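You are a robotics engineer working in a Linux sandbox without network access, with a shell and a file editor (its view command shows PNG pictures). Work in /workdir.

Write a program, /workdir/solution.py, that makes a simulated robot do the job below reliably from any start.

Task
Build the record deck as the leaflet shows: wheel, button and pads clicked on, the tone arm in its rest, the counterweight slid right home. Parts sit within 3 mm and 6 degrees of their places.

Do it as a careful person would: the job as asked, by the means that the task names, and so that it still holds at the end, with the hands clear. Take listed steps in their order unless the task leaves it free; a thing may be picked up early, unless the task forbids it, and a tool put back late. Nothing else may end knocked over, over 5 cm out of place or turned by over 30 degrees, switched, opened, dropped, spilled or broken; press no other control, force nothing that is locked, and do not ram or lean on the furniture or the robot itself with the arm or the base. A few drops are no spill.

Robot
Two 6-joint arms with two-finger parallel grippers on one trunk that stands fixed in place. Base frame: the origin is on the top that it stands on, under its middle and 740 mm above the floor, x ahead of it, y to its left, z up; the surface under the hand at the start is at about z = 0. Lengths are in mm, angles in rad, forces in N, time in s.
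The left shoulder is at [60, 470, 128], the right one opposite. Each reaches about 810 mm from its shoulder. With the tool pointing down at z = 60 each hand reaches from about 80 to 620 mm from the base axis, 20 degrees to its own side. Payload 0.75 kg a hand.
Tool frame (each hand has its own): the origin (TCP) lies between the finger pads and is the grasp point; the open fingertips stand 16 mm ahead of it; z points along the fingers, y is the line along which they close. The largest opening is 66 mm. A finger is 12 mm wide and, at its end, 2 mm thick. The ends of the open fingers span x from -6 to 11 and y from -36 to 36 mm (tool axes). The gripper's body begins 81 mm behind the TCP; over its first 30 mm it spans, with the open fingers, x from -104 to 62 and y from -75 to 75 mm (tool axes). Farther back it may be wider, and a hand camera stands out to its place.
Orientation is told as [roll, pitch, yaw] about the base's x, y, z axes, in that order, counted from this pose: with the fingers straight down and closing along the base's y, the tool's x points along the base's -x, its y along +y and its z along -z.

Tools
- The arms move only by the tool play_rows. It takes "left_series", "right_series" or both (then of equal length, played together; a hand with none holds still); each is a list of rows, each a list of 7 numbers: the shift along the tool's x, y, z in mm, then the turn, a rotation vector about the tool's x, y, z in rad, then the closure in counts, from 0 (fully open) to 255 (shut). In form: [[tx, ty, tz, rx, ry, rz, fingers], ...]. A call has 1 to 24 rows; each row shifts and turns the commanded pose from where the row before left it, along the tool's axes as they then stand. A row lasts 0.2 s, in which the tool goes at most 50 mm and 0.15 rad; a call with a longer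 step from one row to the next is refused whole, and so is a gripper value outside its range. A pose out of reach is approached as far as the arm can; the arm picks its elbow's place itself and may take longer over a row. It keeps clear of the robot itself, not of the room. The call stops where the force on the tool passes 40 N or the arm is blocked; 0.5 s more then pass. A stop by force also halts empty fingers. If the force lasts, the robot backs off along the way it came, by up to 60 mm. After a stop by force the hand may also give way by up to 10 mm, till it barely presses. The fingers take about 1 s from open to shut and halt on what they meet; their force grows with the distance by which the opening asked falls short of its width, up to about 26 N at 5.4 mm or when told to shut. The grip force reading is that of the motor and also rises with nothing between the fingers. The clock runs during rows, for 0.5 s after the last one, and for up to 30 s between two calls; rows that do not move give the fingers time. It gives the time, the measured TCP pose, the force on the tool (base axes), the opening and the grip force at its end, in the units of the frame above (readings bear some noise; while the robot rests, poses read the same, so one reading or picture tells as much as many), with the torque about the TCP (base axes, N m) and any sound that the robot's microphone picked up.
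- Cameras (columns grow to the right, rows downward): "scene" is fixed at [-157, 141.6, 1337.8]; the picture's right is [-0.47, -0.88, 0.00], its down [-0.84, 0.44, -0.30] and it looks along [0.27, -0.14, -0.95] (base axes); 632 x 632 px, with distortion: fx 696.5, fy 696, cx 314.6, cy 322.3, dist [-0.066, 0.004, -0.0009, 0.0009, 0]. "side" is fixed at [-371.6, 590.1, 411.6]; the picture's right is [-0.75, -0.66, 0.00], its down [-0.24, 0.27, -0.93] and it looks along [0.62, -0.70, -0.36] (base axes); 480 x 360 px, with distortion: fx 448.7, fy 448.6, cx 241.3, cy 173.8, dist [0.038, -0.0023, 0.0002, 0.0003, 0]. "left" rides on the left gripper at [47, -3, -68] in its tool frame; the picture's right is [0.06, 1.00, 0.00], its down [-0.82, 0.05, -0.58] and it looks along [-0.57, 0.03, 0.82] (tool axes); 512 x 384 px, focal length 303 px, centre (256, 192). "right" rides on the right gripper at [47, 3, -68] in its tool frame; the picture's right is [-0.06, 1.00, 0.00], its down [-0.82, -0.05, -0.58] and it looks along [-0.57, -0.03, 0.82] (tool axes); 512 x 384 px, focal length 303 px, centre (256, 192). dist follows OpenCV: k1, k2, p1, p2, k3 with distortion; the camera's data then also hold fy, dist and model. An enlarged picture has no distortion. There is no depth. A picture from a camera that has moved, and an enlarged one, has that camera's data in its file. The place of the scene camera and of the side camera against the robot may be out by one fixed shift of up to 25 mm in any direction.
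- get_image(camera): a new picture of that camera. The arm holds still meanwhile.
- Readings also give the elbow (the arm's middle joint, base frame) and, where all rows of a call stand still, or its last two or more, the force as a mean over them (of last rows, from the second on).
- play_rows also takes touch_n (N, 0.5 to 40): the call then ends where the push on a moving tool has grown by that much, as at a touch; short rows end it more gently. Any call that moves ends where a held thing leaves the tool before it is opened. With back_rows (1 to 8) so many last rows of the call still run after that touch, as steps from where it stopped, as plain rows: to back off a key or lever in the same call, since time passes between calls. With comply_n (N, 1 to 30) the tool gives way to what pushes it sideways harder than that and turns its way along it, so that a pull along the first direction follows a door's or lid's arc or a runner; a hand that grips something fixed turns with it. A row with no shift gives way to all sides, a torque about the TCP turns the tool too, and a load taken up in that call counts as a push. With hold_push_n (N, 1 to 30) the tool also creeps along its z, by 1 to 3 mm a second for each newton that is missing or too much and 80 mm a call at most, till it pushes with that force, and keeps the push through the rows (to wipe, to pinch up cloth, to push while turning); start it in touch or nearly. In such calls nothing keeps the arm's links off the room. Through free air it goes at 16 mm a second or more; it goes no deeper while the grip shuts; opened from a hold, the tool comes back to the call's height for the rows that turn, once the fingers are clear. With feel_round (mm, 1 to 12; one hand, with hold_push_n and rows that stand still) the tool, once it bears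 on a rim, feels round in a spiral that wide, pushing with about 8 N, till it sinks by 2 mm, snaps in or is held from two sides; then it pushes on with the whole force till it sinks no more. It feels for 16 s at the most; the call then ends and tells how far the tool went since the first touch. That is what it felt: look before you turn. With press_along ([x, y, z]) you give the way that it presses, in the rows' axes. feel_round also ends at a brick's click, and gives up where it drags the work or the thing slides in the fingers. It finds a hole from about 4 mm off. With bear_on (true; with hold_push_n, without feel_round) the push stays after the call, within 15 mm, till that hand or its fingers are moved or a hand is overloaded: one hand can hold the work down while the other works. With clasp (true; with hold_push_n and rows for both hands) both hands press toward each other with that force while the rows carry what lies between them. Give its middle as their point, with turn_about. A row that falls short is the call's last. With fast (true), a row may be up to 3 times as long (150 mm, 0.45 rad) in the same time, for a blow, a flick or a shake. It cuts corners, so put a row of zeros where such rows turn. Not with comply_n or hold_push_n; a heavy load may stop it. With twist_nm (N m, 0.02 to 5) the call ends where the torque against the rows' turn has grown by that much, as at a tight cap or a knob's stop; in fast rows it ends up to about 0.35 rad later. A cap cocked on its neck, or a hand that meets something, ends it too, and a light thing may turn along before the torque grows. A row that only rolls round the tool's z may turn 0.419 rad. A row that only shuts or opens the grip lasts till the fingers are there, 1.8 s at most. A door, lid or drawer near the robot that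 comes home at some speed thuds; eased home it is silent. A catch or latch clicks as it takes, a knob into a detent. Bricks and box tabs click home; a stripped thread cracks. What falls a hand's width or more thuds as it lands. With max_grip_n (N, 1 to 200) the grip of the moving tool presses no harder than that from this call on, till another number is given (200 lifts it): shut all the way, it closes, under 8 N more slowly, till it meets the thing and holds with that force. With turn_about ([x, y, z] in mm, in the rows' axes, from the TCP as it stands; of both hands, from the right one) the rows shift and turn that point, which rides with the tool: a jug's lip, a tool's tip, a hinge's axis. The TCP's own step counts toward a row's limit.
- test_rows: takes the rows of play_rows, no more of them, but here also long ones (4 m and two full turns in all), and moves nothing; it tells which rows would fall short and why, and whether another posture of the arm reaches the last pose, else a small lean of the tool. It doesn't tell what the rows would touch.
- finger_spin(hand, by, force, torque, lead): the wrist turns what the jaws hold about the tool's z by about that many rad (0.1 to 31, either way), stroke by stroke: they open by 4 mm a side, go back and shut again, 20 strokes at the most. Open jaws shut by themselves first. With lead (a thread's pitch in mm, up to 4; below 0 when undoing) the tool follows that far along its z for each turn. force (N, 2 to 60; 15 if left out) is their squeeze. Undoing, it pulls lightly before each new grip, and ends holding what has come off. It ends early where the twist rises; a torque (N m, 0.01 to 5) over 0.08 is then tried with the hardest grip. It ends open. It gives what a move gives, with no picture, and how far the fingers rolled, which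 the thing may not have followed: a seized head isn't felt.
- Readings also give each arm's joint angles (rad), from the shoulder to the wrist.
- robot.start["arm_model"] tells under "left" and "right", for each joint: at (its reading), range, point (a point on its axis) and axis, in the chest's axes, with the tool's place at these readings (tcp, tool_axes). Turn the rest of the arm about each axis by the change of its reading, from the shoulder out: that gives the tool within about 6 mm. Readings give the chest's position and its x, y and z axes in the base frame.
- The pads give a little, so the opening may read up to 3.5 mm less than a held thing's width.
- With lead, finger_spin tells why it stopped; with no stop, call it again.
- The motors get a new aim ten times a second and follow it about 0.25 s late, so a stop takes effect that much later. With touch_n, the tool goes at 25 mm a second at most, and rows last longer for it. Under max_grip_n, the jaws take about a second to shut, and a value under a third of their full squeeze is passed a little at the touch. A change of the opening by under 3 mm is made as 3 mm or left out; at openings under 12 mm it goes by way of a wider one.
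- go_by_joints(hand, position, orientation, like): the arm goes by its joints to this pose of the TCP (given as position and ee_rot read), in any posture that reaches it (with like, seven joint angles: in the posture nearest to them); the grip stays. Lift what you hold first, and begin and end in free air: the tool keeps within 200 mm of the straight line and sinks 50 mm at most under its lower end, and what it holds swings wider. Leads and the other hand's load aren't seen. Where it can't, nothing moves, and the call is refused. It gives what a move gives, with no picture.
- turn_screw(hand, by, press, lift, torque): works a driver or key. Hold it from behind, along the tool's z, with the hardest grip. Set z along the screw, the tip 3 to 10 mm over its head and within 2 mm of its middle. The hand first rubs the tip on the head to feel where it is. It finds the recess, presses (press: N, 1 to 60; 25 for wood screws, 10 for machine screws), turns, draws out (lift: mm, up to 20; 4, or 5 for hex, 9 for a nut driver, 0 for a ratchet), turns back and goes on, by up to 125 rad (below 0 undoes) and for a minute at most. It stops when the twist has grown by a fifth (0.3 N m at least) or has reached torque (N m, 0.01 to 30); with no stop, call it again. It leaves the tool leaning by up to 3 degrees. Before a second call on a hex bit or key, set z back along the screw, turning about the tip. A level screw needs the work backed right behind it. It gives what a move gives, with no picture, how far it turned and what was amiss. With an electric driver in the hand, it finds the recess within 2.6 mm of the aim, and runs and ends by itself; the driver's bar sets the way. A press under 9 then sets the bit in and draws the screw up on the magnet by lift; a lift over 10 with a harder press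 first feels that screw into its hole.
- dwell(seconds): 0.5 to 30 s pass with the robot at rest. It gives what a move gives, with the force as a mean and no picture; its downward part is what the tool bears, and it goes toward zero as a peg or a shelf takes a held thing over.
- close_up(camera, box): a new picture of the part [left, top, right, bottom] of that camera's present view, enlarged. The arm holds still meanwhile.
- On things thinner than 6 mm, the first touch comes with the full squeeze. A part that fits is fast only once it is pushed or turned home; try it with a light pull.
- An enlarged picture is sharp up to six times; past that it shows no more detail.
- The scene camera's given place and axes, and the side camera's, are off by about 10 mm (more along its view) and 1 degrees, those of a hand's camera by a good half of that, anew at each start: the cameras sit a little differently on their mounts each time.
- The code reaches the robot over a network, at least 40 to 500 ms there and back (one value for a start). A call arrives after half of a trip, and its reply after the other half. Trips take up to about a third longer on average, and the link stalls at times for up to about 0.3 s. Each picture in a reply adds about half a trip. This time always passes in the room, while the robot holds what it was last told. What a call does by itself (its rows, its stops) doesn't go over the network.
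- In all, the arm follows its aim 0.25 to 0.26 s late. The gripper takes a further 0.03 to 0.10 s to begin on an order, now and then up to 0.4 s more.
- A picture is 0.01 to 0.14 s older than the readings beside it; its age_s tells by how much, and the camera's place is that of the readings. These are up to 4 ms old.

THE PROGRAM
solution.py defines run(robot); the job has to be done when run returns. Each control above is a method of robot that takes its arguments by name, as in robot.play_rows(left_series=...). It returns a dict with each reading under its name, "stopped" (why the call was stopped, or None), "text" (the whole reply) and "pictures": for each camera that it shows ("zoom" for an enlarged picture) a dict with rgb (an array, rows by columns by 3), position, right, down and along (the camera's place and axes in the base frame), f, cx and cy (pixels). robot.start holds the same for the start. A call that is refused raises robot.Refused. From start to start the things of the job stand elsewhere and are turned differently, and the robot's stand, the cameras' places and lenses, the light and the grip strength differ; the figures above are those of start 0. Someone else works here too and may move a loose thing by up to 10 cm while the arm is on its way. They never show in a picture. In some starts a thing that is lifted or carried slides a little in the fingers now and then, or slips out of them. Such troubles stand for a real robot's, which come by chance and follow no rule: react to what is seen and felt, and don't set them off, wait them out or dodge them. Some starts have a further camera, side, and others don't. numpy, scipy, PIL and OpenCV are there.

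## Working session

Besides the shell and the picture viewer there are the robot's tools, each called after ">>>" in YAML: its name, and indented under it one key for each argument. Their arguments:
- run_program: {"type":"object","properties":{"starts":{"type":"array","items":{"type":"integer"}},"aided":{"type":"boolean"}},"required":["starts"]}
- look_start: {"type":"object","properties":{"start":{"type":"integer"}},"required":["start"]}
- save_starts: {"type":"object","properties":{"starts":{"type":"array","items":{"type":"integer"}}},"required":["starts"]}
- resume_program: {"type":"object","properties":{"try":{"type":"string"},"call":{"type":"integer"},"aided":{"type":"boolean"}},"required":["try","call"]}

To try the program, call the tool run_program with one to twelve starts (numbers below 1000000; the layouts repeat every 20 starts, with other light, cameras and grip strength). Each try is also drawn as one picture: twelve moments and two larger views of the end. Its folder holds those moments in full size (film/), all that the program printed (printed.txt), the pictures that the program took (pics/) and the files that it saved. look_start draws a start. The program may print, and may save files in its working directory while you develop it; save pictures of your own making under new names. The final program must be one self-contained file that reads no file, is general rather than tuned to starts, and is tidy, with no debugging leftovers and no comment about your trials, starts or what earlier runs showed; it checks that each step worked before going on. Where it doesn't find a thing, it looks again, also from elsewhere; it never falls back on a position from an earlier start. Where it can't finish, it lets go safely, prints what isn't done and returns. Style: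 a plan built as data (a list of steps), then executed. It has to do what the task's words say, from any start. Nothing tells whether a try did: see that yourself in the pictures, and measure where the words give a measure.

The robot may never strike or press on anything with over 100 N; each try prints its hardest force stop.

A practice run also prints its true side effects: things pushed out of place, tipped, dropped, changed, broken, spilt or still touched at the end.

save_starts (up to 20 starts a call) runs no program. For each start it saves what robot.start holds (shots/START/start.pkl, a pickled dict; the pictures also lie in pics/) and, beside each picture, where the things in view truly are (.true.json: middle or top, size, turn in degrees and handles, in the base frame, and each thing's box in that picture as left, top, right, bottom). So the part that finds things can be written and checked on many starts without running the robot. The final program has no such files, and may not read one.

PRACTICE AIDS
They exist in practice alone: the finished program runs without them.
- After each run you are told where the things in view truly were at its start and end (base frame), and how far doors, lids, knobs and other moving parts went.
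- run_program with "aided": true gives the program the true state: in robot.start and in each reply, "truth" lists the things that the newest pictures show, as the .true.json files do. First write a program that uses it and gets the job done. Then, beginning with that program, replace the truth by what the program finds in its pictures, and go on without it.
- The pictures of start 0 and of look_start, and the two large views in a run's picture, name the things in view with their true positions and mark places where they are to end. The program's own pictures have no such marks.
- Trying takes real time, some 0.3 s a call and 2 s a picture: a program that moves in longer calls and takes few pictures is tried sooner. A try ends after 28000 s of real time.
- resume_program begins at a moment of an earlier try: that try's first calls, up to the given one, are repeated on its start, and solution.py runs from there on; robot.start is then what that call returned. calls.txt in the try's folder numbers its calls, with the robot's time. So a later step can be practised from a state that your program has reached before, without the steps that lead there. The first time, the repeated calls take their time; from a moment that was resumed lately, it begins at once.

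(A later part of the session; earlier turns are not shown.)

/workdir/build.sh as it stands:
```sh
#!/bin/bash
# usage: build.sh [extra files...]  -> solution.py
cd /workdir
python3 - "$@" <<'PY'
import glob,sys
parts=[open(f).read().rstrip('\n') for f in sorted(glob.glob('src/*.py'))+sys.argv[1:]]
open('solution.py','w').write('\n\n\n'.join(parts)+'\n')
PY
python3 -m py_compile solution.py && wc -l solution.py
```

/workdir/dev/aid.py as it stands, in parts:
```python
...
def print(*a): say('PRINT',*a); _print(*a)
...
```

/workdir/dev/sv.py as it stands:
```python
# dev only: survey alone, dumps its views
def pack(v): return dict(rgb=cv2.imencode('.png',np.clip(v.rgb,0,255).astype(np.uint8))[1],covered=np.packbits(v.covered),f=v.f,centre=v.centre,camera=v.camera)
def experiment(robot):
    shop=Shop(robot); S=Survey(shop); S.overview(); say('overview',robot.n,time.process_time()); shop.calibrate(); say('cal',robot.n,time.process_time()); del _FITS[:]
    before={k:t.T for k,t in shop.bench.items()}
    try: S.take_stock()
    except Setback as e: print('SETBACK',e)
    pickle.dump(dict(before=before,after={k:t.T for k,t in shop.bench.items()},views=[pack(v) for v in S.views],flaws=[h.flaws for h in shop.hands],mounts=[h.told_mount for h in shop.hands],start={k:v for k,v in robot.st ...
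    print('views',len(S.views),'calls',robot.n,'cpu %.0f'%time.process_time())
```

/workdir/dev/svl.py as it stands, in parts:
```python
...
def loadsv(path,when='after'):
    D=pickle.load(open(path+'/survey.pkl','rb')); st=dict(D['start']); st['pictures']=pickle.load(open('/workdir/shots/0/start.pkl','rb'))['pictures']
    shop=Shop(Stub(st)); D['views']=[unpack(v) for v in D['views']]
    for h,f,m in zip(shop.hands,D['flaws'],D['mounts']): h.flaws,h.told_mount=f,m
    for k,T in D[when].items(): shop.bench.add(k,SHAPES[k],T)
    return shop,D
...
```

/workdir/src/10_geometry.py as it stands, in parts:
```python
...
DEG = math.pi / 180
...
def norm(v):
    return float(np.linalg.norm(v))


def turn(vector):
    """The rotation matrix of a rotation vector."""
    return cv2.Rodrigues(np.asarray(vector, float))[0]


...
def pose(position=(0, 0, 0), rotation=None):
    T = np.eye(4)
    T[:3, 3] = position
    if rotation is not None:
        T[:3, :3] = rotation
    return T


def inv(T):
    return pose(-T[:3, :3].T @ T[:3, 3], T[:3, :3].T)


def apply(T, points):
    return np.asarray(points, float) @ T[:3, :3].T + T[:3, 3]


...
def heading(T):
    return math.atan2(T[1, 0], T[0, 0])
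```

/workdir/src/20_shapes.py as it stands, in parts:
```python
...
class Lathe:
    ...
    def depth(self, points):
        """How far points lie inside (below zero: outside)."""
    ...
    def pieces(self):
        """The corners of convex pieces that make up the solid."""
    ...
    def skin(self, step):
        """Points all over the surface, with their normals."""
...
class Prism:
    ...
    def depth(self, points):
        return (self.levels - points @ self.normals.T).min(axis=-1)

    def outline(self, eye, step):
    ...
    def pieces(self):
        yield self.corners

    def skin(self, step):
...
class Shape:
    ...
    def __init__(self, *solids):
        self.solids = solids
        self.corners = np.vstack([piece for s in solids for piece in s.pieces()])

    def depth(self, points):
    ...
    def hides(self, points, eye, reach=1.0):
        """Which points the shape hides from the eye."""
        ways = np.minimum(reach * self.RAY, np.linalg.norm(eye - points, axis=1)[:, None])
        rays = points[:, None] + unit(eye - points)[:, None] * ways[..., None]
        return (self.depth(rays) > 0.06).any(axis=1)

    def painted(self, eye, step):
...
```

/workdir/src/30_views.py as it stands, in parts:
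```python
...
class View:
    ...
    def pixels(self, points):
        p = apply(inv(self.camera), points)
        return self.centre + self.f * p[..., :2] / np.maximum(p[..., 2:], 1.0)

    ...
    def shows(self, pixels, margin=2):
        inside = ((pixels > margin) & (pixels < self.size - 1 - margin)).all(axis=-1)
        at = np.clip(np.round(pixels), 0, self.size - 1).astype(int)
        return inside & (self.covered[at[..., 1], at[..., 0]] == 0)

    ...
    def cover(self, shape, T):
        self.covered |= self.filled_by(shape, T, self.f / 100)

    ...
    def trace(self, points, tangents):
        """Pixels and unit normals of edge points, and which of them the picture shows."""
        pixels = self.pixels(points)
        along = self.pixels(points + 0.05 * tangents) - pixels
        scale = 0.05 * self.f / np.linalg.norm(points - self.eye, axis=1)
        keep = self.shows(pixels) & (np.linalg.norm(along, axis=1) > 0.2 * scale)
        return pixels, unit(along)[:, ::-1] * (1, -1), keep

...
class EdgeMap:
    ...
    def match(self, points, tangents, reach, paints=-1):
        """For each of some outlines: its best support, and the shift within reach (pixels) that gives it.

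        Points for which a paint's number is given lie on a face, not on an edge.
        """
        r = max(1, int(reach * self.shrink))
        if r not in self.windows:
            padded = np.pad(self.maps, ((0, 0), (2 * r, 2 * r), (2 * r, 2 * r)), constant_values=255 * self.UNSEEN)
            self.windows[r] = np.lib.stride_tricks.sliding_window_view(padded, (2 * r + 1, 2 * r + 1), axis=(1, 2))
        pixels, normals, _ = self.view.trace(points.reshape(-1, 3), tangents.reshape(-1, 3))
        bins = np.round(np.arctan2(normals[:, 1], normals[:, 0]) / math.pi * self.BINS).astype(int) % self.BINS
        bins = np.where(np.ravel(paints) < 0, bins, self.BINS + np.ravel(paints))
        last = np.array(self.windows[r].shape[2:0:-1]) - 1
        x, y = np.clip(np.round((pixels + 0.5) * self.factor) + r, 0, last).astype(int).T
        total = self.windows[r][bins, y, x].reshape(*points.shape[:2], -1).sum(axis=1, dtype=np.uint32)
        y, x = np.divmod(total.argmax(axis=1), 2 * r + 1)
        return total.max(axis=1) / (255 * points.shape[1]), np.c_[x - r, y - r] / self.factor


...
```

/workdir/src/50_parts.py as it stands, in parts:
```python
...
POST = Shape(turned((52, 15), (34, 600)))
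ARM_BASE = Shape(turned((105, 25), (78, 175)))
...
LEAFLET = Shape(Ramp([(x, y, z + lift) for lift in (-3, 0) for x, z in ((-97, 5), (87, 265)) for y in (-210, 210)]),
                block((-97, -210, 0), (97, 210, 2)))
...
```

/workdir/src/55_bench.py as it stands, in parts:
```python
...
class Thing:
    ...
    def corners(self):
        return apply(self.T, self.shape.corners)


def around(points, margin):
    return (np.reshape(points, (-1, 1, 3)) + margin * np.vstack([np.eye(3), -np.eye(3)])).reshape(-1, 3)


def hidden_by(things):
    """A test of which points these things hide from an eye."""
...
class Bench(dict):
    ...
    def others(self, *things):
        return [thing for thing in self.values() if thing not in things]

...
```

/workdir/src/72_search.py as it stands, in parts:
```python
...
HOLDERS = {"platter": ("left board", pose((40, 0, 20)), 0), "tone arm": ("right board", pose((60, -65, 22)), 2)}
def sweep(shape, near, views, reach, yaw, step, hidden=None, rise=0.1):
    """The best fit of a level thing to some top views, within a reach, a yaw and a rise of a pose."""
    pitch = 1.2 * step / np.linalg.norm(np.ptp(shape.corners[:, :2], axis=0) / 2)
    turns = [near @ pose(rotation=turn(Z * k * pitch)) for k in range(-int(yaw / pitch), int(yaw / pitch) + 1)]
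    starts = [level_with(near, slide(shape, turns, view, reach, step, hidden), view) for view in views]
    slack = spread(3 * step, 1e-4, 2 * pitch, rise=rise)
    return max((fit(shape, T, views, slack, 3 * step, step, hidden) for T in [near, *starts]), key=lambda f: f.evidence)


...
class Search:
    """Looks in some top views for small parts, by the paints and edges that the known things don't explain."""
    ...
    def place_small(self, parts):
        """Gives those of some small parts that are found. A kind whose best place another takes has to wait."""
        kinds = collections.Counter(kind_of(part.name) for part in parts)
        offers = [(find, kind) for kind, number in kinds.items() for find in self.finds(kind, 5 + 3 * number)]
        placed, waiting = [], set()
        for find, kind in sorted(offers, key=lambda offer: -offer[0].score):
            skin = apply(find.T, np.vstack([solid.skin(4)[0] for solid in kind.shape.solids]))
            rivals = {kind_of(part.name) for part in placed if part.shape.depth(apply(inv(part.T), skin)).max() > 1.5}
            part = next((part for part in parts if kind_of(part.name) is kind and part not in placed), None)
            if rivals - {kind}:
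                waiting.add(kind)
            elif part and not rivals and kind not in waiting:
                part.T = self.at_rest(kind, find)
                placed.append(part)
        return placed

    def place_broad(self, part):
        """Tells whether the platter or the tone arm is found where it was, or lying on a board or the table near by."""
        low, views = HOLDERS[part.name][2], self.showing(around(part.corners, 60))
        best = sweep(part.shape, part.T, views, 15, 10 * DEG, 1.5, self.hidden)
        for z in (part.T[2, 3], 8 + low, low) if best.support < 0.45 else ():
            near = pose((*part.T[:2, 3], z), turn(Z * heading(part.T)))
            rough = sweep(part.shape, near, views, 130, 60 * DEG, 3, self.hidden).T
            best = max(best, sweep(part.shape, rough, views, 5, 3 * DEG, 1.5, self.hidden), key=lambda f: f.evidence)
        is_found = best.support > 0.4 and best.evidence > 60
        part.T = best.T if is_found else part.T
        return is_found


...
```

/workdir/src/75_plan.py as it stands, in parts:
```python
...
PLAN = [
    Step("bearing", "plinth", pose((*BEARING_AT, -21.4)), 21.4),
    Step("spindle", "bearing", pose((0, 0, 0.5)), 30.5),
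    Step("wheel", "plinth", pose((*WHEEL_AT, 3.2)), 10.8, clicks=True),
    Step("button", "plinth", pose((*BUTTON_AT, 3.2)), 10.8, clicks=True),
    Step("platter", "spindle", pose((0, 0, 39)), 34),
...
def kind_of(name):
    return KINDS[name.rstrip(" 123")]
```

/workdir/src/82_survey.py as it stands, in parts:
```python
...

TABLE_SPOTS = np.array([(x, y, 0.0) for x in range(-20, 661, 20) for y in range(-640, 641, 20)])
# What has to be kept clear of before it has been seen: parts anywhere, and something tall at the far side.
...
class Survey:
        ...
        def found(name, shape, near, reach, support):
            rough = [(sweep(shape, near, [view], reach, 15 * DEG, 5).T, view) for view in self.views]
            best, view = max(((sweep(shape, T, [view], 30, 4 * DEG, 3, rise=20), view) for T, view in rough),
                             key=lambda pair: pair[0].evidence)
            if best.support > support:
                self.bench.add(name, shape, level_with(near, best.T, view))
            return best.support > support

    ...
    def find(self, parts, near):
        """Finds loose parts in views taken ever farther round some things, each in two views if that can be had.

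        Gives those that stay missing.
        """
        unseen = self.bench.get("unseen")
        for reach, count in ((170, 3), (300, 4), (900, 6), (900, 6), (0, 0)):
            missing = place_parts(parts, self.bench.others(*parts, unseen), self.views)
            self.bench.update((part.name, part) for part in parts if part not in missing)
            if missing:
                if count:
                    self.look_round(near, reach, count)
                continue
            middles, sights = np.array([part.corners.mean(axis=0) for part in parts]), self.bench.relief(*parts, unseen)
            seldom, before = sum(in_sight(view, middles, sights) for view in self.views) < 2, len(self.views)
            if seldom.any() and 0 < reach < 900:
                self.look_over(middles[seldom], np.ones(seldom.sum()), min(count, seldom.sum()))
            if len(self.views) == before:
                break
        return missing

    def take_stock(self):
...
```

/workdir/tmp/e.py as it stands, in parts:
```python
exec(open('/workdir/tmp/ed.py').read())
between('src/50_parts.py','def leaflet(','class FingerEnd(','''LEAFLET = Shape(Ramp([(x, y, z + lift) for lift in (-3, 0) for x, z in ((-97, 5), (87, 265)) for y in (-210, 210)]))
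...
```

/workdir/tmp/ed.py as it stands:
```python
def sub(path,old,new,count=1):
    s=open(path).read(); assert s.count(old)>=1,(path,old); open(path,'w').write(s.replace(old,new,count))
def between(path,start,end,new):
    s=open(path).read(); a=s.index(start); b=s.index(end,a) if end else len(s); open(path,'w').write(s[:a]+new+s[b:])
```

View /workdir/tmp/o.png

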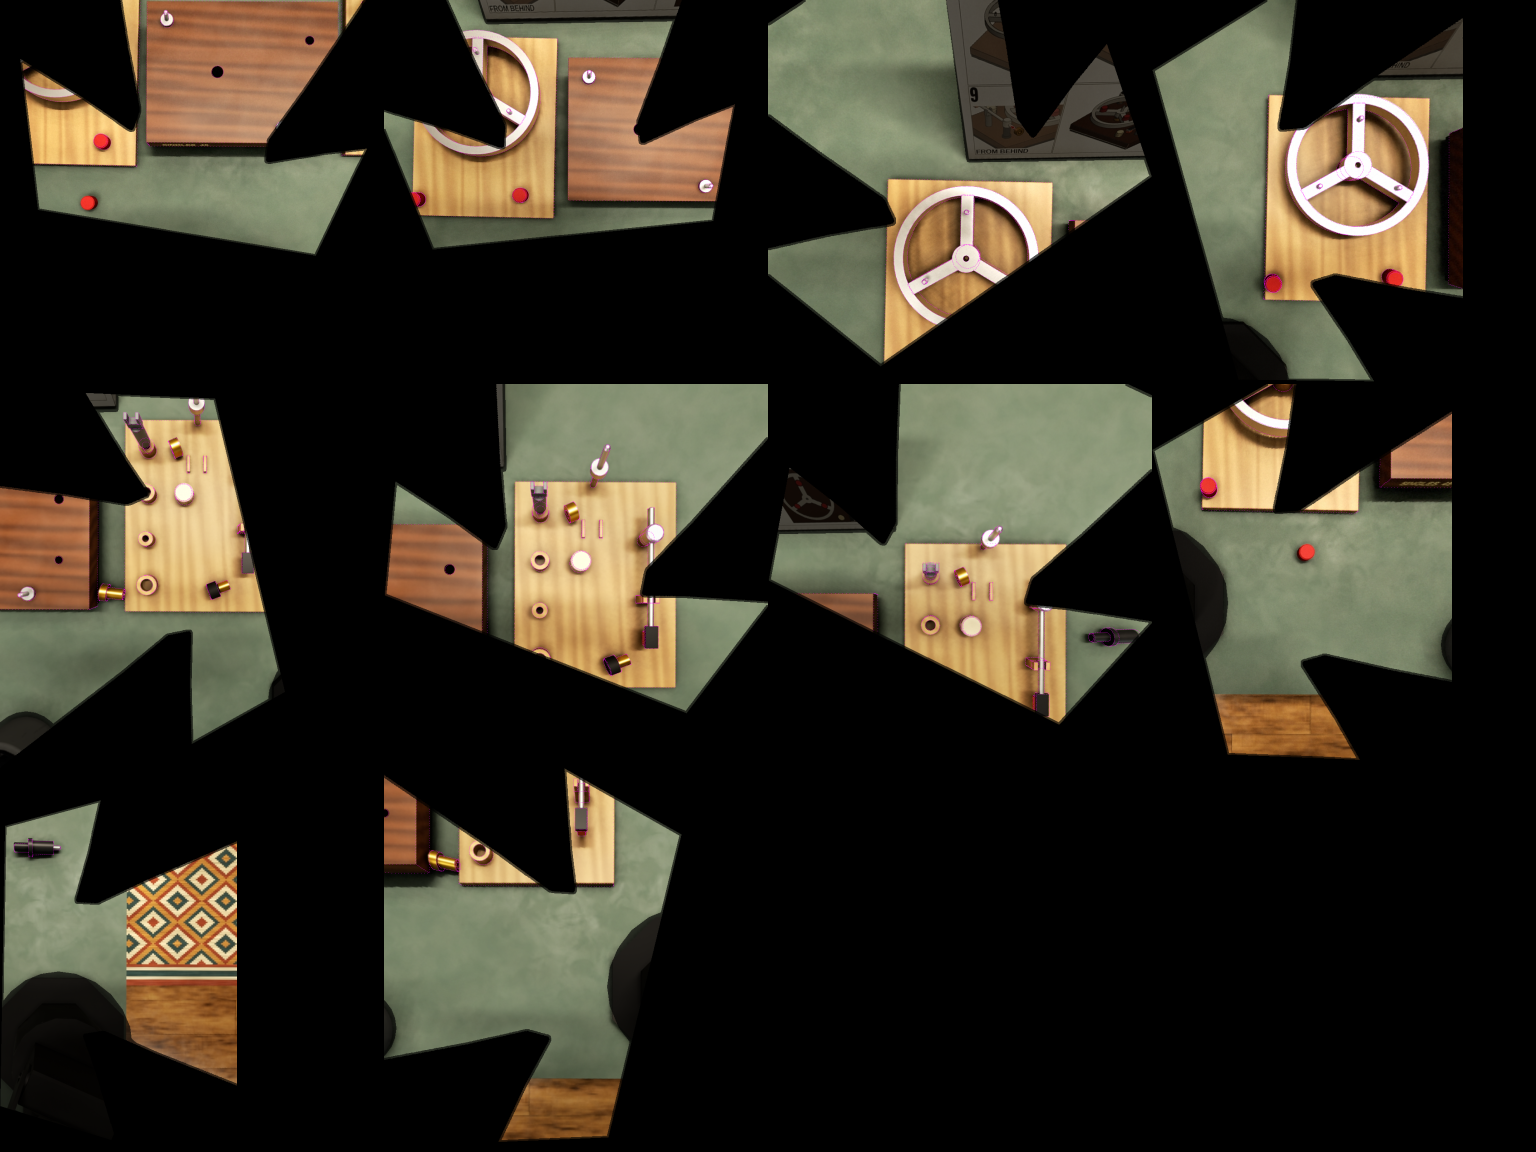

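```bash
cd /workdir && python3 - <<'E'
exec(open('/workdir/tmp/ed.py').read())
p='src/72_search.py'
sub(p,'''            skin = apply(find.T, np.vstack([solid.skin(4)[0] for solid in kind.shape.solids]))
            rivals = {kind_of(part.name) for part in placed if part.shape.depth(apply(inv(part.T), skin)).max() > 1.5}
''','''            skins = [solid.skin(4) for solid in kind.shape.solids]
            core = apply(find.T, np.vstack([points - 2 * normals for points, normals in skins]))
            rivals = {kind_of(part.name) for part in placed if part.shape.depth(apply(inv(part.T), core)).max() > 1}
''')
between(p,'    def place_broad(self, part):',None,'''
def place_broad(part, known, views):
    """Tells whether the platter or the tone arm is found where it was, or lying on a board or the table near by."""
    hidden, low = hidden_by(known), HOLDERS[part.name][2]
    views = [view for view in views if view.shows(view.pixels(around(part.corners, 30))).any()]
    best = sweep(part.shape, part.T, views, 15, 8 * DEG, 2, hidden)
    for z in (part.T[2, 3], 8 + low, low) if best.support < 0.4 else ():
        near = pose((*part.T[:2, 3], z), turn(Z * heading(part.T)))
        rough = sweep(part.shape, near, views, 130, 60 * DEG, 4, hidden).T
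        best = max(best, sweep(part.shape, rough, views, 6, 3 * DEG, 2, hidden), key=lambda f: f.evidence)
    is_found = best.support > 0.35 and best.evidence > 60
    part.T = best.T if is_found else part.T
    return is_found


def place_parts(parts, known, views):
    """Looks for some parts in top views, among the known things; gives those that aren't found."""
    missing, known = list(parts), list(known)
    for view, thing in itertools.product(views, known):
        if thing.shape in (LEAFLET, POST, ARM_BASE):
            view.cover(thing.shape, thing.T)
    placed = [part for part in missing if part.name in HOLDERS and place_broad(part, known, views)]
    while True:
        known, missing = known + placed, [part for part in missing if part not in placed]
        small = [part for part in missing if part.name not in HOLDERS]
        placed = small and Search(known, views).place_small(small)
        if not placed:
            return missing
''')
sub(p,'''    turns = [near @''','''    turns = [near @''')
sub('src/30_views.py','''        scale = 0.05 * self.f / np.linalg.norm(points - self.eye, axis=1)
        keep = self.shows(pixels) & (np.linalg.norm(along, axis=1) > 0.2 * scale)''','''        length = np.linalg.norm(along, axis=1) * np.linalg.norm(points - self.eye, axis=1) / (0.05 * self.f)
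        keep = self.shows(pixels) & (length > 0.2)''')
p='src/82_survey.py'
sub(p,"for y in range(-640, 641, 20)])","for y in range(-560, 561, 20)])")
sub(p,'''            if len(self.views) == before:
                break
''','''            if len(self.views) == before:
                break
            parts = list(itertools.compress(parts, seldom))
''')
E
cat > dev/sv2.py <<'E'
__name__='x'; exec(open('/workdir/dev/svl.py').read())
import cProfile,pstats
shop,D=loadsv(sys.argv[1]); B=shop.bench; parts=[B[s.part] for s in PLAN]
pr=cProfile.Profile(); pr.enable(); t0=time.time()
print(place_parts(parts,B.others(*parts),D['views'][:7]),time.time()-t0); pr.disable()
print(' '.join(p.name+str(p.corners.mean(0).round()) for p in parts))
pstats.Stats(pr).sort_stats('cumtime').print_stats(28)
E
python3 dev/sv2.py runs/036_start41 | cut -c1-150 | grep -v "^$"
```

```text
[] 35.996086835861206
bearing[ 234. -138.   12.] spindle[ 482. -258.   44.] wheel[ 241. -283.   20.] button[ 376. -239.   21.] platter[372. 284.  34.] pad 1[226. 227.  17.]
         6925799 function calls (6866302 primitive calls) in 35.996 seconds
   Ordered by: cumulative time
   List reduced from 339 to 28 due to restriction <28>
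   ncalls  tottime  percall  cumtime  percall filename:lineno(function)
        1    0.003    0.003   35.996   35.996 /workdir/src/72_search.py:201(place_parts)
        1    0.002    0.002   25.092   25.092 /workdir/src/72_search.py:169(place_small)
        8    0.004    0.000   23.556    2.945 /workdir/src/72_search.py:157(finds)
     1252    0.077    0.000   14.914    0.012 /workdir/src/30_views.py:102(seen_edges)
60389/29220    0.016    0.000   14.123    0.000 {built-in method builtins.max}
      116    0.258    0.002   14.070    0.121 /workdir/src/30_views.py:114(fit)
     1032    0.273    0.000   13.588    0.013 /workdir/src/72_search.py:100(guesses)
     4296    1.181    0.000   12.789    0.003 /workdir/src/20_shapes.py:125(hides)
     6013    0.063    0.000   11.708    0.002 /workdir/src/20_shapes.py:122(depth)
       80    0.002    0.000   11.269    0.141 /workdir/src/72_search.py:138(measured)
   166512   11.251    0.000   11.251    0.000 {method 'reduce' of 'numpy.ufunc' objects}
      265    4.204    0.016   10.899    0.041 /workdir/src/30_views.py:190(match)
39991/11689    0.026    0.000    9.801    0.001 {built-in method builtins.sorted}
       78    0.001    0.000    9.789    0.126 /workdir/src/72_search.py:166(<genexpr>)
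      187    0.002    0.000    9.362    0.050 /workdir/src/72_search.py:143(<genexpr>)
     1548    0.079    0.000    9.126    0.006 /workdir/src/20_shapes.py:140(outline)
        2    0.000    0.000    7.802    3.901 /workdir/src/72_search.py:187(place_broad)
        2    0.000    0.000    7.798    3.899 /workdir/src/72_search.py:9(sweep)
    10909    1.754    0.000    7.248    0.001 /workdir/src/20_shapes.py:82(depth)
     1356    0.290    0.000    6.999    0.005 /workdir/src/55_bench.py:18(hidden)
    13286    0.021    0.000    5.506    0.000 {method 'min' of 'numpy.ndarray' objects}
       11    0.000    0.000    4.754    0.432 /workdir/src/72_search.py:15(<genexpr>)
    13259    1.708    0.000    3.999    0.000 /workdir/src/20_shapes.py:14(depth)
    23147    0.019    0.000    3.714    0.000 {method 'sum' of 'numpy.ndarray' objects}
     1517    0.299    0.000    3.298    0.002 /workdir/src/30_views.py:62(trace)
        1    0.006    0.006    3.081    3.081 /workdir/src/72_search.py:73(__init__)
```

```bash
cd /workdir && python3 - <<'E'
exec(open('/workdir/tmp/ed.py').read())
p='src/20_shapes.py'
sub(p,'''        return (self.levels - points @ self.normals.T).min(axis=-1)
''','''        return (self.levels[:, None] - self.normals @ points.reshape(-1, 3).T).min(axis=0).reshape(points.shape[:-1])
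''')
sub(p,'''        self.corners = np.vstack([piece for s in solids for piece in s.pieces()])
''','''        corners = [np.vstack([np.zeros((0, 3)), *solid.pieces()]) for solid in solids]
        self.corners = np.vstack(corners)
        self.boxes = [(solid, c.min(axis=0) - 0.1, c.max(axis=0) + 0.1) for solid, c in zip(solids, corners) if len(c)]
''')
sub(p,'''        return (self.depth(rays) > 0.06).any(axis=1)
''','''        hidden, (lows, highs) = np.zeros(len(points), bool), np.sort([rays[:, 0], rays[:, -1]], axis=0)
        for solid, low, high in self.boxes:
            near = ~hidden & ((lows < high) & (highs > low)).all(axis=1)
            if near.any():
                hidden[near] = (solid.depth(rays[near]) > 0.06).any(axis=1)
        return hidden
''')
sub('src/30_views.py',".sum(axis=1, dtype=np.uint32)",".sum(axis=1, dtype=np.min_scalar_type(255 * points.shape[1]))")
E
python3 dev/sv2.py runs/036_start41 | cut -c1-350 | grep -v "^$" | head -24
```

```text
[] 21.665122509002686
bearing[ 234. -138.   12.] spindle[ 482. -258.   44.] wheel[ 241. -283.   20.] button[ 376. -239.   21.] platter[372. 284.  34.] pad 1[226. 227.  17.] pad 2[219. 388.  18.] pad 3[131. 252.   8.] rest[ 443. -186.   31.] pillar[ 361. -437.   11.] tone arm[ 387. -326.   32.] weight[ 440. -227.   19.]
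         6962423 function calls (6902926 primitive calls) in 21.665 seconds
   Ordered by: cumulative time
   List reduced from 342 to 28 due to restriction <28>
   ncalls  tottime  percall  cumtime  percall filename:lineno(function)
        1    0.002    0.002   21.665   21.665 /workdir/src/72_search.py:201(place_parts)
        1    0.002    0.002   16.015   16.015 /workdir/src/72_search.py:169(place_small)
        8    0.004    0.000   15.217    1.902 /workdir/src/72_search.py:157(finds)
     1032    0.264    0.000    9.659    0.009 /workdir/src/72_search.py:100(guesses)
      265    3.871    0.015    7.382    0.028 /workdir/src/30_views.py:190(match)
60389/29220    0.013    0.000    7.099    0.000 {built-in method builtins.max}
      116    0.224    0.002    7.048    0.061 /workdir/src/30_views.py:114(fit)
       80    0.002    0.000    6.143    0.077 /workdir/src/72_search.py:138(measured)
     1252    0.054    0.000    6.068    0.005 /workdir/src/30_views.py:102(seen_edges)
39991/11689    0.020    0.000    5.408    0.000 {built-in method builtins.sorted}
       78    0.000    0.000    5.399    0.069 /workdir/src/72_search.py:166(<genexpr>)
      187    0.002    0.000    5.151    0.028 /workdir/src/72_search.py:143(<genexpr>)
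     1548    0.054    0.000    4.087    0.003 /workdir/src/20_shapes.py:147(outline)
        2    0.000    0.000    3.591    1.795 /workdir/src/72_search.py:187(place_broad)
        2    0.000    0.000    3.587    1.794 /workdir/src/72_search.py:9(sweep)
     4296    1.479    0.000    3.300    0.001 /workdir/src/20_shapes.py:127(hides)
   196203    3.237    0.000    3.237    0.000 {method 'reduce' of 'numpy.ufunc' objects}
     1356    0.224    0.000    2.443    0.002 /workdir/src/55_bench.py:18(hidden)
```

```bash
cd /workdir && ./build.sh dev/trace.py dev/sv.py
```

```text
2333 solution.py
```

>>> run_program:
  starts: [43,44,45,48,51,52,55,58,59]

```text
start 43: the program ran to its end; ended at 106 s after 80 calls; force stops 0; side effects: none; picture: runs/037_start43/film.png
truly, at the start (base frame, mm): brass bearing middle [161.0, -234.0, 24.0], turned -69.0 degrees; platter spindle middle [417.0, -277.0, 45.0], turned -101.0 degrees; spoked platter middle [340.0, 250.0, 31.0], turned -90.0 degrees; arm pillar middle [321.0, -177.0, 36.0], turned -49.0 degrees; arm rest middle [395.0, -235.0, 44.0], turned -90.0 degrees; silver tone arm middle [306.0, -375.0, 30.0], turned -90.0 degrees; counterweight middle [345.0, -258.0, 19.0], turned 86.0 degrees; drive wheel middle [151.0, -297.0, 14.0], turned -169.0 degrees; cream start button middle [297.0, -258.0, 17.0], turned -128.0 degrees; red record pad middle [221.0, 353.0, 14.0], turned -105.0 degrees; red record pad middle [200.0, 215.0, 14.0], turned -141.0 degrees; red record pad middle [164.0, 162.0, 14.0], turned -161.0 degrees; record deck plinth middle [270.0, -30.0, 26.0], turned -90.0 degrees; leaflet middle [560.0, -30.0, 133.0], turned -90.0 degrees; parts board middle [300.0,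 250.0, 14.0], turned -90.0 degrees; parts board middle [300.0, -310.0, 17.0], turned -90.0 degrees
truly, at the end (base frame, mm): brass bearing middle [161.0, -234.0, 24.0], turned -69.0 degrees; platter spindle middle [417.0, -277.0, 45.0], turned -101.0 degrees; spoked platter middle [340.0, 250.0, 31.0], turned -90.0 degrees; arm pillar middle [321.0, -177.0, 36.0], turned -49.0 degrees; arm rest middle [395.0, -235.0, 44.0], turned -90.0 degrees; silver tone arm middle [306.0, -375.0, 30.0], turned -90.0 degrees; counterweight middle [345.0, -258.0, 19.0], turned 86.0 degrees; drive wheel middle [151.0, -297.0, 14.0], turned -169.0 degrees; cream start button middle [297.0, -258.0, 17.0], turned -128.0 degrees; red record pad middle [221.0, 353.0, 14.0], turned -105.0 degrees; red record pad middle [200.0, 215.0, 14.0], turned -141.0 degrees; red record pad middle [164.0, 162.0, 14.0], turned -161.0 degrees; parts board middle [300.0, 250.0, 14.0], turned -90.0 degrees; parts board middle [300.0, -310.0, 17.0], turned -90.0 degrees
views 9 calls 80 cpu 74

start 44: the program ran to its end; ended at 88 s after 79 calls; force stops 0; side effects: none; picture: runs/037_start44/film.png
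truly, at the start (base frame, mm): brass bearing middle [164.0, -190.0, 10.0], turned -170.0 degrees; platter spindle middle [370.0, -458.0, 10.0], turned -180.0 degrees; spoked platter middle [339.0, 282.0, 31.0], turned -86.0 degrees; arm pillar middle [295.0, -210.0, 44.0], turned -137.0 degrees; arm rest middle [387.0, -235.0, 44.0], turned -86.0 degrees; silver tone arm middle [308.0, -381.0, 30.0], turned -86.0 degrees; counterweight middle [454.0, -287.0, 6.0], turned -77.0 degrees; drive wheel middle [197.0, -282.0, 19.0], turned -2.0 degrees; cream start button middle [327.0, -316.0, 17.0], turned -74.0 degrees; red record pad middle [159.0, 337.0, 14.0], turned 180.0 degrees; red record pad middle [184.0, 254.0, 14.0], turned -75.0 degrees; red record pad middle [205.0, 183.0, 14.0], turned -174.0 degrees; record deck plinth middle [270.0, -30.0, 26.0], turned -90.0 degrees; leaflet middle [566.0, -75.0, 133.0], turned -89.0 degrees; parts board middle [298.0, -317.0, 17.0], turned -86.0 degrees; parts board middle [299.0, 278.0, 14.0], turned -86.0 degrees
truly, at the end (base frame, mm): brass bearing middle [164.0, -190.0, 10.0], turned -170.0 degrees; platter spindle middle [370.0, -458.0, 10.0], turned -180.0 degrees; spoked platter middle [339.0, 282.0, 31.0], turned -86.0 degrees; arm pillar middle [295.0, -210.0, 44.0], turned -137.0 degrees; arm rest middle [387.0, -235.0, 44.0], turned -86.0 degrees; silver tone arm middle [308.0, -381.0, 30.0], turned -86.0 degrees; counterweight middle [454.0, -287.0, 6.0], turned -77.0 degrees; drive wheel middle [197.0, -282.0, 19.0], turned -2.0 degrees; cream start button middle [327.0, -316.0, 17.0], turned -74.0 degrees; red record pad middle [159.0, 337.0, 14.0], turned 180.0 degrees; red record pad middle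 [184.0, 254.0, 14.0], turned -75.0 degrees; red record pad middle [205.0, 183.0, 14.0], turned -174.0 degrees; parts board middle [298.0, -317.0, 17.0], turned -86.0 degrees; parts board middle [299.0, 278.0, 14.0], turned -86.0 degrees
views 9 calls 79 cpu 73

start 45: the program ran to its end; ended at 159 s after 94 calls; force stops 0; side effects: none; picture: runs/037_start45/film.png
truly, at the start (base frame, mm): brass bearing middle [227.0, -166.0, 24.0], turned 53.0 degrees; platter spindle middle [458.0, -81.0, 10.0], turned -179.0 degrees; spoked platter middle [384.0, 316.0, 31.0], turned -91.0 degrees; arm pillar middle [313.0, -372.0, 44.0], turned -136.0 degrees; arm rest middle [443.0, -192.0, 44.0], turned -91.0 degrees; silver tone arm middle [351.0, -330.0, 30.0], turned -91.0 degrees; counterweight middle [505.0, -269.0, 6.0], turned 100.0 degrees; drive wheel middle [211.0, -265.0, 20.0], turned 60.0 degrees; cream start button middle [377.0, -216.0, 17.0], turned -134.0 degrees; red record pad middle [255.0, 411.0, 14.0], turned -76.0 degrees; red record pad middle [210.0, 288.0, 14.0], turned -5.0 degrees; red record pad middle [201.0, 187.0, 6.0], turned 2.0 degrees; record deck plinth middle [320.0, 20.0, 26.0], turned -90.0 degrees; parts board middle [347.0, -264.0, 17.0], turned -91.0 degrees; leaflet middle [608.0, 28.0, 133.0], turned -89.0 degrees; parts board middle [344.0, 317.0, 14.0], turned -91.0 degrees
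truly, at the end (base frame, mm): brass bearing middle [227.0, -166.0, 24.0], turned 53.0 degrees; platter spindle middle [458.0, -81.0, 10.0], turned -179.0 degrees; spoked platter middle [384.0, 316.0, 31.0], turned -91.0 degrees; arm pillar middle [313.0, -372.0, 44.0], turned -136.0 degrees; arm rest middle [443.0, -192.0, 44.0], turned -91.0 degrees; silver tone arm middle [351.0, -330.0, 30.0], turned -91.0 degrees; counterweight middle [505.0, -269.0, 6.0], turned 100.0 degrees; drive wheel middle [211.0, -265.0, 20.0], turned 60.0 degrees; cream start button middle [377.0, -216.0, 17.0], turned -134.0 degrees; red record pad middle [255.0, 411.0, 14.0], turned -76.0 degrees; red record pad middle [210.0, 288.0, 14.0], turned -5.0 degrees; red record pad middle [201.0, 187.0, 6.0], turned 2.0 degrees; record deck plinth middle [320.0, 20.0, 26.0], turned -90.0 degrees; parts board middle [344.0, 317.0, 14.0], turned -91.0 degrees; parts board middle [347.0, -264.0, 17.0], turned -91.0 degrees
views 11 calls 94 cpu 112

start 48: the program ran to its end; ended at 196 s after 129 calls; force stops 0; side effects: none; picture: runs/037_start48/film.png
truly, at the start (base frame, mm): brass bearing middle [165.0, -240.0, 24.0], turned 57.0 degrees; platter spindle middle [295.0, -175.0, 31.0], turned 104.0 degrees; spoked platter middle [340.0, 250.0, 31.0], turned -90.0 degrees; arm pillar middle [508.0, -316.0, 11.0], turned 98.0 degrees; arm rest middle [395.0, -235.0, 44.0], turned -90.0 degrees; silver tone arm middle [306.0, -375.0, 30.0], turned -90.0 degrees; counterweight middle [375.0, -305.0, 19.0], turned -90.0 degrees; drive wheel middle [164.0, -310.0, 20.0], turned -80.0 degrees; cream start button middle [283.0, -276.0, 17.0], turned 47.0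 degrees; red record pad middle [223.0, 299.0, 14.0], turned -69.0 degrees; red record pad middle [121.0, 243.0, 6.0], turned 159.0 degrees; red record pad middle [180.0, 151.0, 14.0], turned 32.0 degrees; record deck plinth middle [270.0, -30.0, 26.0], turned -90.0 degrees; leaflet middle [558.0, -4.0, 133.0], turned -91.0 degrees; parts board middle [300.0, 250.0, 14.0], turned -90.0 degrees; parts board middle [300.0, -310.0, 17.0], turned -90.0 degrees
truly, at the end (base frame, mm): brass bearing middle [165.0, -240.0, 24.0], turned 57.0 degrees; platter spindle middle [295.0, -175.0, 31.0], turned 104.0 degrees; spoked platter middle [340.0, 250.0, 31.0], turned -90.0 degrees; arm pillar middle [508.0, -316.0, 11.0], turned 98.0 degrees; arm rest middle [395.0, -235.0, 44.0], turned -90.0 degrees; silver tone arm middle [306.0, -375.0, 30.0], turned -90.0 degrees; counterweight middle [375.0, -305.0, 19.0], turned -90.0 degrees; drive wheel middle [164.0, -310.0, 20.0], turned -80.0 degrees; cream start button middle [283.0, -276.0, 17.0], turned 47.0 degrees; red record pad middle [223.0, 299.0, 14.0], turned -69.0 degrees; red record pad middle [121.0, 243.0, 6.0], turned 159.0 degrees; red record pad middle [180.0, 151.0, 14.0], turned 32.0 degrees; parts board middle [300.0, -310.0, 17.0], turned -90.0 degrees; parts board middle [300.0, 250.0, 14.0], turned -90.0 degrees; record deck plinth middle [270.0, -30.0, 26.0], turned -90.0 degrees
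views 17 calls 129 cpu 222

start 51: the program ran to its end; ended at 113 s after 86 calls; force stops 0; side effects: none; picture: runs/037_start51/film.png
truly, at the start (base frame, mm): brass bearing middle [200.0, -235.0, 24.0], turned -90.0 degrees; platter spindle middle [278.0, -239.0, 45.0], turned -123.0 degrees; spoked platter middle [345.0, 247.0, 31.0], turned -90.0 degrees; arm pillar middle [382.0, -181.0, 11.0], turned -81.0 degrees; arm rest middle [395.0, -235.0, 44.0], turned -90.0 degrees; silver tone arm middle [306.0, -375.0, 30.0], turned -90.0 degrees; counterweight middle [398.0, -301.0, 19.0], turned 3.0 degrees; drive wheel middle [155.0, -255.0, 14.0], turned -173.0 degrees; cream start button middle [339.0, -310.0, 17.0], turned -98.0 degrees; red record pad middle [159.0, 309.0, 11.0], turned -66.0 degrees; red record pad middle [168.0, 254.0, 14.0], turned -177.0 degrees; red record pad middle [172.0, 156.0, 14.0], turned -32.0 degrees; record deck plinth middle [270.0, -30.0, 26.0], turned -90.0 degrees; parts board middle [300.0, -310.0, 17.0], turned -90.0 degrees; leaflet middle [563.0, -31.0, 133.0], turned -90.0 degrees; parts board middle [305.0, 247.0, 14.0], turned -90.0 degrees
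truly, at the end (base frame, mm): brass bearing middle [200.0, -235.0, 24.0], turned -90.0 degrees; platter spindle middle [278.0, -239.0, 45.0], turned -123.0 degrees; spoked platter middle [345.0, 247.0, 31.0], turned -90.0 degrees; arm pillar middle [382.0, -181.0, 11.0], turned -81.0 degrees; arm rest middle [395.0, -235.0, 44.0], turned -90.0 degrees; silver tone arm middle [306.0, -375.0, 30.0], turned -90.0 degrees; counterweight middle [398.0, -301.0, 19.0], turned 3.0 degrees; drive wheel middle [155.0, -255.0, 14.0], turned -173.0 degrees; cream start button middle [339.0, -310.0, 17.0], turned -98.0 degrees; red record pad middle [159.0, 309.0, 11.0], turned -66.0 degrees; red record pad middle [168.0, 254.0, 14.0], turned -177.0 degrees; red record pad middle [172.0, 156.0, 14.0], turned -32.0 degrees; parts board middle [300.0, -310.0, 17.0], turned -90.0 degrees; parts board middle [305.0, 247.0, 14.0], turned -90.0 degrees; record deck plinth middle [270.0, -30.0, 26.0], turned -90.0 degrees
views 10 calls 86 cpu 72

start 52: the program did not end by itself; ended at 78 s after 67 calls; force stops 0; side effects: none; picture: runs/037_start52/film.png
truly, at the start (base frame, mm): brass bearing middle [193.0, -188.0, 14.0], turned 173.0 degrees; platter spindle middle [334.0, -315.0, 45.0], turned 116.0 degrees; spoked platter middle [332.0, 257.0, 31.0], turned -84.0 degrees; arm pillar middle [304.0, -224.0, 44.0], turned -9.0 degrees; arm rest middle [399.0, -229.0, 44.0], turned -89.0 degrees; silver tone arm middle [313.0, -371.0, 30.0], turned -89.0 degrees; counterweight middle [406.0, -266.0, 19.0], turned -21.0 degrees; drive wheel middle [180.0, -356.0, 19.0], turned -9.0 degrees; cream start button middle [278.0, -273.0, 17.0],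 turned -171.0 degrees; red record pad middle [152.0, 333.0, 14.0], turned 146.0 degrees; red record pad middle [209.0, 265.0, 14.0], turned -67.0 degrees; red record pad middle [193.0, 146.0, 14.0], turned -106.0 degrees; record deck plinth middle [270.0, -30.0, 26.0], turned -90.0 degrees; parts board middle [305.0, -306.0, 17.0], turned -89.0 degrees; leaflet middle [560.0, -30.0, 133.0], turned -90.0 degrees; parts board middle [292.0, 252.0, 14.0], turned -84.0 degrees
truly, at the end (base frame, mm): brass bearing middle [193.0, -188.0, 14.0], turned 173.0 degrees; platter spindle middle [334.0, -315.0, 45.0], turned 116.0 degrees; spoked platter middle [332.0, 257.0, 31.0], turned -84.0 degrees; arm pillar middle [304.0, -224.0, 44.0], turned -9.0 degrees; arm rest middle [399.0, -229.0, 44.0], turned -89.0 degrees; silver tone arm middle [313.0, -371.0, 30.0], turned -89.0 degrees; counterweight middle [406.0, -266.0, 19.0], turned -21.0 degrees; drive wheel middle [180.0, -356.0, 19.0], turned -9.0 degrees; cream start button middle [278.0, -273.0, 17.0], turned -171.0 degrees; red record pad middle [152.0, 333.0, 14.0], turned 146.0 degrees; red record pad middle [209.0, 265.0, 14.0], turned -67.0 degrees; red record pad middle [193.0, 146.0, 14.0], turned -106.0 degrees; record deck plinth middle [270.0, -30.0, 26.0], turned -90.0 degrees; parts board middle [305.0, -306.0, 17.0], turned -89.0 degrees; parts board middle [292.0, 252.0, 14.0], turned -84.0 degrees; leaflet middle [560.0, -30.0, 133.0], turned -90.0 degrees

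start 55: the program ran to its end; ended at 100 s after 80 calls; force stops 0; side effects: none; picture: runs/037_start55/film.png
truly, at the start (base frame, mm): brass bearing middle [200.0, -235.0, 24.0], turned -90.0 degrees; platter spindle middle [305.0, -227.0, 45.0], turned -175.0 degrees; spoked platter middle [340.0, 250.0, 31.0], turned -90.0 degrees; arm pillar middle [365.0, -177.0, 36.0], turned 29.0 degrees; arm rest middle [395.0, -235.0, 44.0], turned -90.0 degrees; silver tone arm middle [306.0, -375.0, 30.0], turned -90.0 degrees; counterweight middle [412.0, -324.0, 19.0], turned 15.0 degrees; drive wheel middle [222.0, -335.0, 20.0], turned 14.0 degrees; cream start button middle [340.0, -267.0, 17.0], turned 79.0 degrees; red record pad middle [194.0, 327.0, 14.0], turned -111.0 degrees; red record pad middle [123.0, 256.0, 6.0], turned -37.0 degrees; red record pad middle [166.0, 131.0, 10.0], turned 103.0 degrees; record deck plinth middle [270.0, -30.0, 26.0], turned -90.0 degrees; parts board middle [300.0, -310.0, 17.0], turned -90.0 degrees; leaflet middle [560.0, -34.0, 133.0], turned -92.0 degrees; parts board middle [300.0, 250.0, 14.0], turned -90.0 degrees
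truly, at the end (base frame, mm): brass bearing middle [200.0, -235.0, 24.0], turned -90.0 degrees; platter spindle middle [305.0, -227.0, 45.0], turned -175.0 degrees; spoked platter middle [340.0, 250.0, 31.0], turned -90.0 degrees; arm pillar middle [365.0, -177.0, 36.0], turned 29.0 degrees; arm rest middle [395.0, -235.0, 44.0], turned -90.0 degrees; silver tone arm middle [306.0, -375.0, 30.0], turned -90.0 degrees; counterweight middle [412.0, -324.0, 19.0], turned 15.0 degrees; drive wheel middle [222.0, -335.0, 20.0], turned 14.0 degrees; cream start button middle [340.0, -267.0, 17.0], turned 79.0 degrees; red record pad middle [194.0, 327.0, 14.0], turned -111.0 degrees; red record pad middle [123.0, 256.0, 6.0], turned -37.0 degrees; red record pad middle [166.0, 131.0, 10.0], turned 103.0 degrees; parts board middle [300.0, 250.0, 14.0], turned -90.0 degrees; parts board middle [300.0, -310.0, 17.0], turned -90.0 degrees; record deck plinth middle [270.0, -30.0, 26.0], turned -90.0 degrees
views 9 calls 80 cpu 69

start 58: the program did not end by itself; ended at 72 s after 67 calls; force stops 0; side effects: none; picture: runs/037_start58/film.png
truly, at the start (base frame, mm): brass bearing middle [97.0, -225.0, 16.0], turned -65.0 degrees; platter spindle middle [269.0, -418.0, 45.0], turned -72.0 degrees; spoked platter middle [340.0, 244.0, 31.0], turned -94.0 degrees; arm pillar middle [283.0, -235.0, 44.0], turned -171.0 degrees; arm rest middle [391.0, -236.0, 44.0], turned -89.0 degrees; silver tone arm middle [306.0, -378.0, 30.0], turned -89.0 degrees; counterweight middle [418.0, -268.0, 20.0], turned 87.0 degrees; drive wheel middle [167.0, -352.0, 19.0], turned 167.0 degrees; cream start button middle [328.0, -275.0, 17.0], turned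 -163.0 degrees; red record pad middle [204.0, 345.0, 14.0], turned -154.0 degrees; red record pad middle [15.0, 189.0, 6.0], turned -19.0 degrees; red record pad middle [191.0, 193.0, 14.0], turned -94.0 degrees; record deck plinth middle [270.0, -30.0, 26.0], turned -90.0 degrees; parts board middle [298.0, -313.0, 17.0], turned -89.0 degrees; leaflet middle [563.0, -52.0, 133.0], turned -91.0 degrees; parts board middle [300.0, 247.0, 14.0], turned -94.0 degrees
truly, at the end (base frame, mm): brass bearing middle [97.0, -225.0, 16.0], turned -65.0 degrees; platter spindle middle [269.0, -418.0, 45.0], turned -72.0 degrees; spoked platter middle [340.0, 244.0, 31.0], turned -94.0 degrees; arm pillar middle [283.0, -235.0, 44.0], turned -171.0 degrees; arm rest middle [391.0, -236.0, 44.0], turned -89.0 degrees; silver tone arm middle [306.0, -378.0, 30.0], turned -89.0 degrees; counterweight middle [418.0, -268.0, 20.0], turned 87.0 degrees; drive wheel middle [167.0, -352.0, 19.0], turned 167.0 degrees; cream start button middle [328.0, -275.0, 17.0], turned -163.0 degrees; red record pad middle [204.0, 345.0, 14.0], turned -154.0 degrees; red record pad middle [15.0, 189.0, 6.0], turned -19.0 degrees; red record pad middle [191.0, 193.0, 14.0], turned -94.0 degrees; record deck plinth middle [270.0, -30.0, 26.0], turned -90.0 degrees; parts board middle [298.0, -313.0, 17.0], turned -89.0 degrees; parts board middle [300.0, 247.0, 14.0], turned -94.0 degrees; leaflet middle [563.0, -52.0, 133.0], turned -91.0 degrees

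start 59: the program ran to its end; ended at 230 s after 136 calls; force stops 0; side effects: none; picture: runs/037_start59/film.png
truly, at the start (base frame, mm): brass bearing middle [256.0, -133.0, 10.0], turned 6.0 degrees; platter spindle middle [536.0, -247.0, 10.0], turned -80.0 degrees; spoked platter middle [390.0, 300.0, 31.0], turned -90.0 degrees; arm pillar middle [387.0, -227.0, 44.0], turned -14.0 degrees; arm rest middle [445.0, -185.0, 44.0], turned -90.0 degrees; silver tone arm middle [356.0, -325.0, 30.0], turned -90.0 degrees; counterweight middle [446.0, -239.0, 19.0], turned 145.0 degrees; drive wheel middle [253.0, -230.0, 20.0], turned -92.0 degrees; cream start button middle [330.0, -255.0, 17.0], turned -90.0 degrees; red record pad middle [263.0, 378.0, 14.0], turned 92.0 degrees; red record pad middle [168.0, 254.0, 6.0], turned -97.0 degrees; red record pad middle [245.0, 240.0, 14.0], turned -90.0 degrees; record deck plinth middle [320.0, 20.0, 26.0], turned -90.0 degrees; parts board middle [350.0, 300.0, 14.0], turned -90.0 degrees; parts board middle [350.0, -260.0, 17.0], turned -90.0 degrees; leaflet middle [604.0, 24.0, 133.0], turned -90.0 degrees
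truly, at the end (base frame, mm): brass bearing middle [256.0, -133.0, 10.0], turned 6.0 degrees; platter spindle middle [536.0, -247.0, 10.0], turned -80.0 degrees; spoked platter middle [390.0, 300.0, 31.0], turned -90.0 degrees; arm pillar middle [387.0, -227.0, 44.0], turned -14.0 degrees; arm rest middle [445.0, -185.0, 44.0], turned -90.0 degrees; silver tone arm middle [356.0, -325.0, 30.0], turned -90.0 degrees; counterweight middle [446.0, -239.0, 19.0], turned 145.0 degrees; drive wheel middle [253.0, -230.0, 20.0], turned -92.0 degrees; cream start button middle [330.0, -255.0, 17.0], turned -90.0 degrees; red record pad middle [263.0, 378.0, 14.0], turned 92.0 degrees; red record pad middle [168.0, 254.0, 6.0], turned -97.0 degrees; red record pad middle [245.0, 240.0, 14.0], turned -90.0 degrees; parts board middle [350.0, 300.0, 14.0], turned -90.0 degrees; parts board middle [350.0, -260.0, 17.0], turned -90.0 degrees
SETBACK not found: spindle
views 18 calls 136 cpu 243
```

```bash
cd /workdir; for d in runs/037*; do echo $d; grep -h "^cal \[\|place_parts\|^calls\|Error" $d/log.txt | cut -c1-60,61-90 | cut -c1-90; done
```

```text
runs/037_start43
cal [0.9 1.4 0.7 1.2 1.3 1.1 1.1 0.9 1.2 0.5 1.1 1.5 1.3 1.7] []
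place_parts 7 views; missing [] 22s bearing(163.2 -235.9 21.6) spindle(418.3 -280.3 44.9) 
place_parts 9 views; missing [] 15s pad 1(168.3 160.5 17.7) pad 2(203.9 213.5 18.4) pad 3(
calls 80 real 392.4827175140381 cpu 73.511905892
runs/037_start44
cal [1.6 0.9 1.9 1.7 1.9 2.6 1.  1.9 1.3 1.3 0.9 1.3 0.9 1.1] []
place_parts 7 views; missing [] 37s bearing(160.9 -192.3 10.4) spindle(369.8 -455.7 10.2) 
place_parts 9 views; missing [] 7s bearing(160.7 -192.1 10.5) spindle(369.4 -455.4 10.4)
calls 79 real 438.7304217815399 cpu 72.714425055
runs/037_start45
cal [1.1 0.7 1.7 1.  1.8 1.1 1.4 1.3 1.2 2.4 2.5 2.3 1.1 1.6] []
place_parts 7 views; missing ['spindle'] 52s bearing(223.5 -163.1 20.8) wheel(209.5 -266.2
place_parts 10 views; missing [] 26s bearing(223.4 -162.9 20.4) spindle(454.4 -77.0 9.8) w
place_parts 11 views; missing [] 3s pad 3(195.9 190.1 9.9)
calls 94 real 559.7129836082458 cpu 111.745103085
runs/037_start48
cal [1.6 1.  1.2 0.9 1.5 1.6 1.8 1.2 2.6 1.4 1.4 2.1 1.1 2. ] []
place_parts 7 views; missing ['bearing', 'spindle', 'rest'] 43s wheel(172.8 -303.8 19.8) b
place_parts 10 views; missing ['spindle'] 42s bearing(170.6 -237.8 20.5) wheel(173.0 -303.
place_parts 14 views; missing ['spindle'] 54s bearing(170.6 -237.7 20.4) wheel(173.0 -303.
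place_parts 17 views; missing [] 51s bearing(170.6 -237.7 20.4) spindle(648.0 -670.1 10.3)
calls 129 real 718.5063264369965 cpu 222.420739661
runs/037_start51
cal [1.  0.8 3.6 2.  1.9 1.4 0.4 0.9 1.7 0.6 0.9 1.1 1.  1.3] []
place_parts 7 views; missing [] 37s bearing(200.9 -237.8 21.6) spindle(278.1 -242.0 44.0) 
place_parts 10 views; missing [] 5s wheel(149.8 -258.0 14.4) pad 2(170.5 251.9 17.9) pad 3
calls 86 real 465.36874651908875 cpu 71.547450457
runs/037_start52
cal [2.  1.  0.9 1.  1.6 1.1 1.9 0.7 1.8 0.6 0.7 0.6 1.1 1.5] []
runs/037_start55
cal [1.2 1.3 0.4 1.3 1.3 0.5 1.2 2.9 1.3 2.2 1.7 2.4 1.6 3.3] []
place_parts 7 views; missing [] 37s bearing(214.1 -232.9 20.6) spindle(319.1 -223.5 44.2) 
place_parts 9 views; missing [] 4s pad 1(175.2 132.7 13.6) pad 3(130.9 258.4 10.2)
calls 80 real 450.9540421962738 cpu 69.259934154
runs/037_start58
cal [1.1 1.  0.7 1.9 1.8 1.1 1.4 1.1 0.8 2.3 0.8 1.5 1.1 1.8] []
runs/037_start59
cal [1.4 1.2 1.1 1.5 1.9 1.7 1.7 2.  1.7 1.2 1.4 0.8 1.6 2.3] []
place_parts 7 views; missing ['spindle'] 43s bearing(254.6 -133.5 9.8) wheel(255.8 -224.8 
place_parts 10 views; missing ['spindle'] 33s bearing(254.6 -133.5 9.8) wheel(255.7 -224.8
place_parts 14 views; missing ['spindle'] 40s bearing(254.6 -133.5 9.7) wheel(255.7 -224.8
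place_parts 18 views; missing ['spindle'] 47s bearing(254.6 -133.6 9.6) wheel(255.7 -224.8
place_parts 18 views; missing ['spindle'] 46s bearing(254.6 -133.6 9.6) wheel(255.7 -224.8
calls 136 real 763.3539288043976 cpu 243.14017815
```

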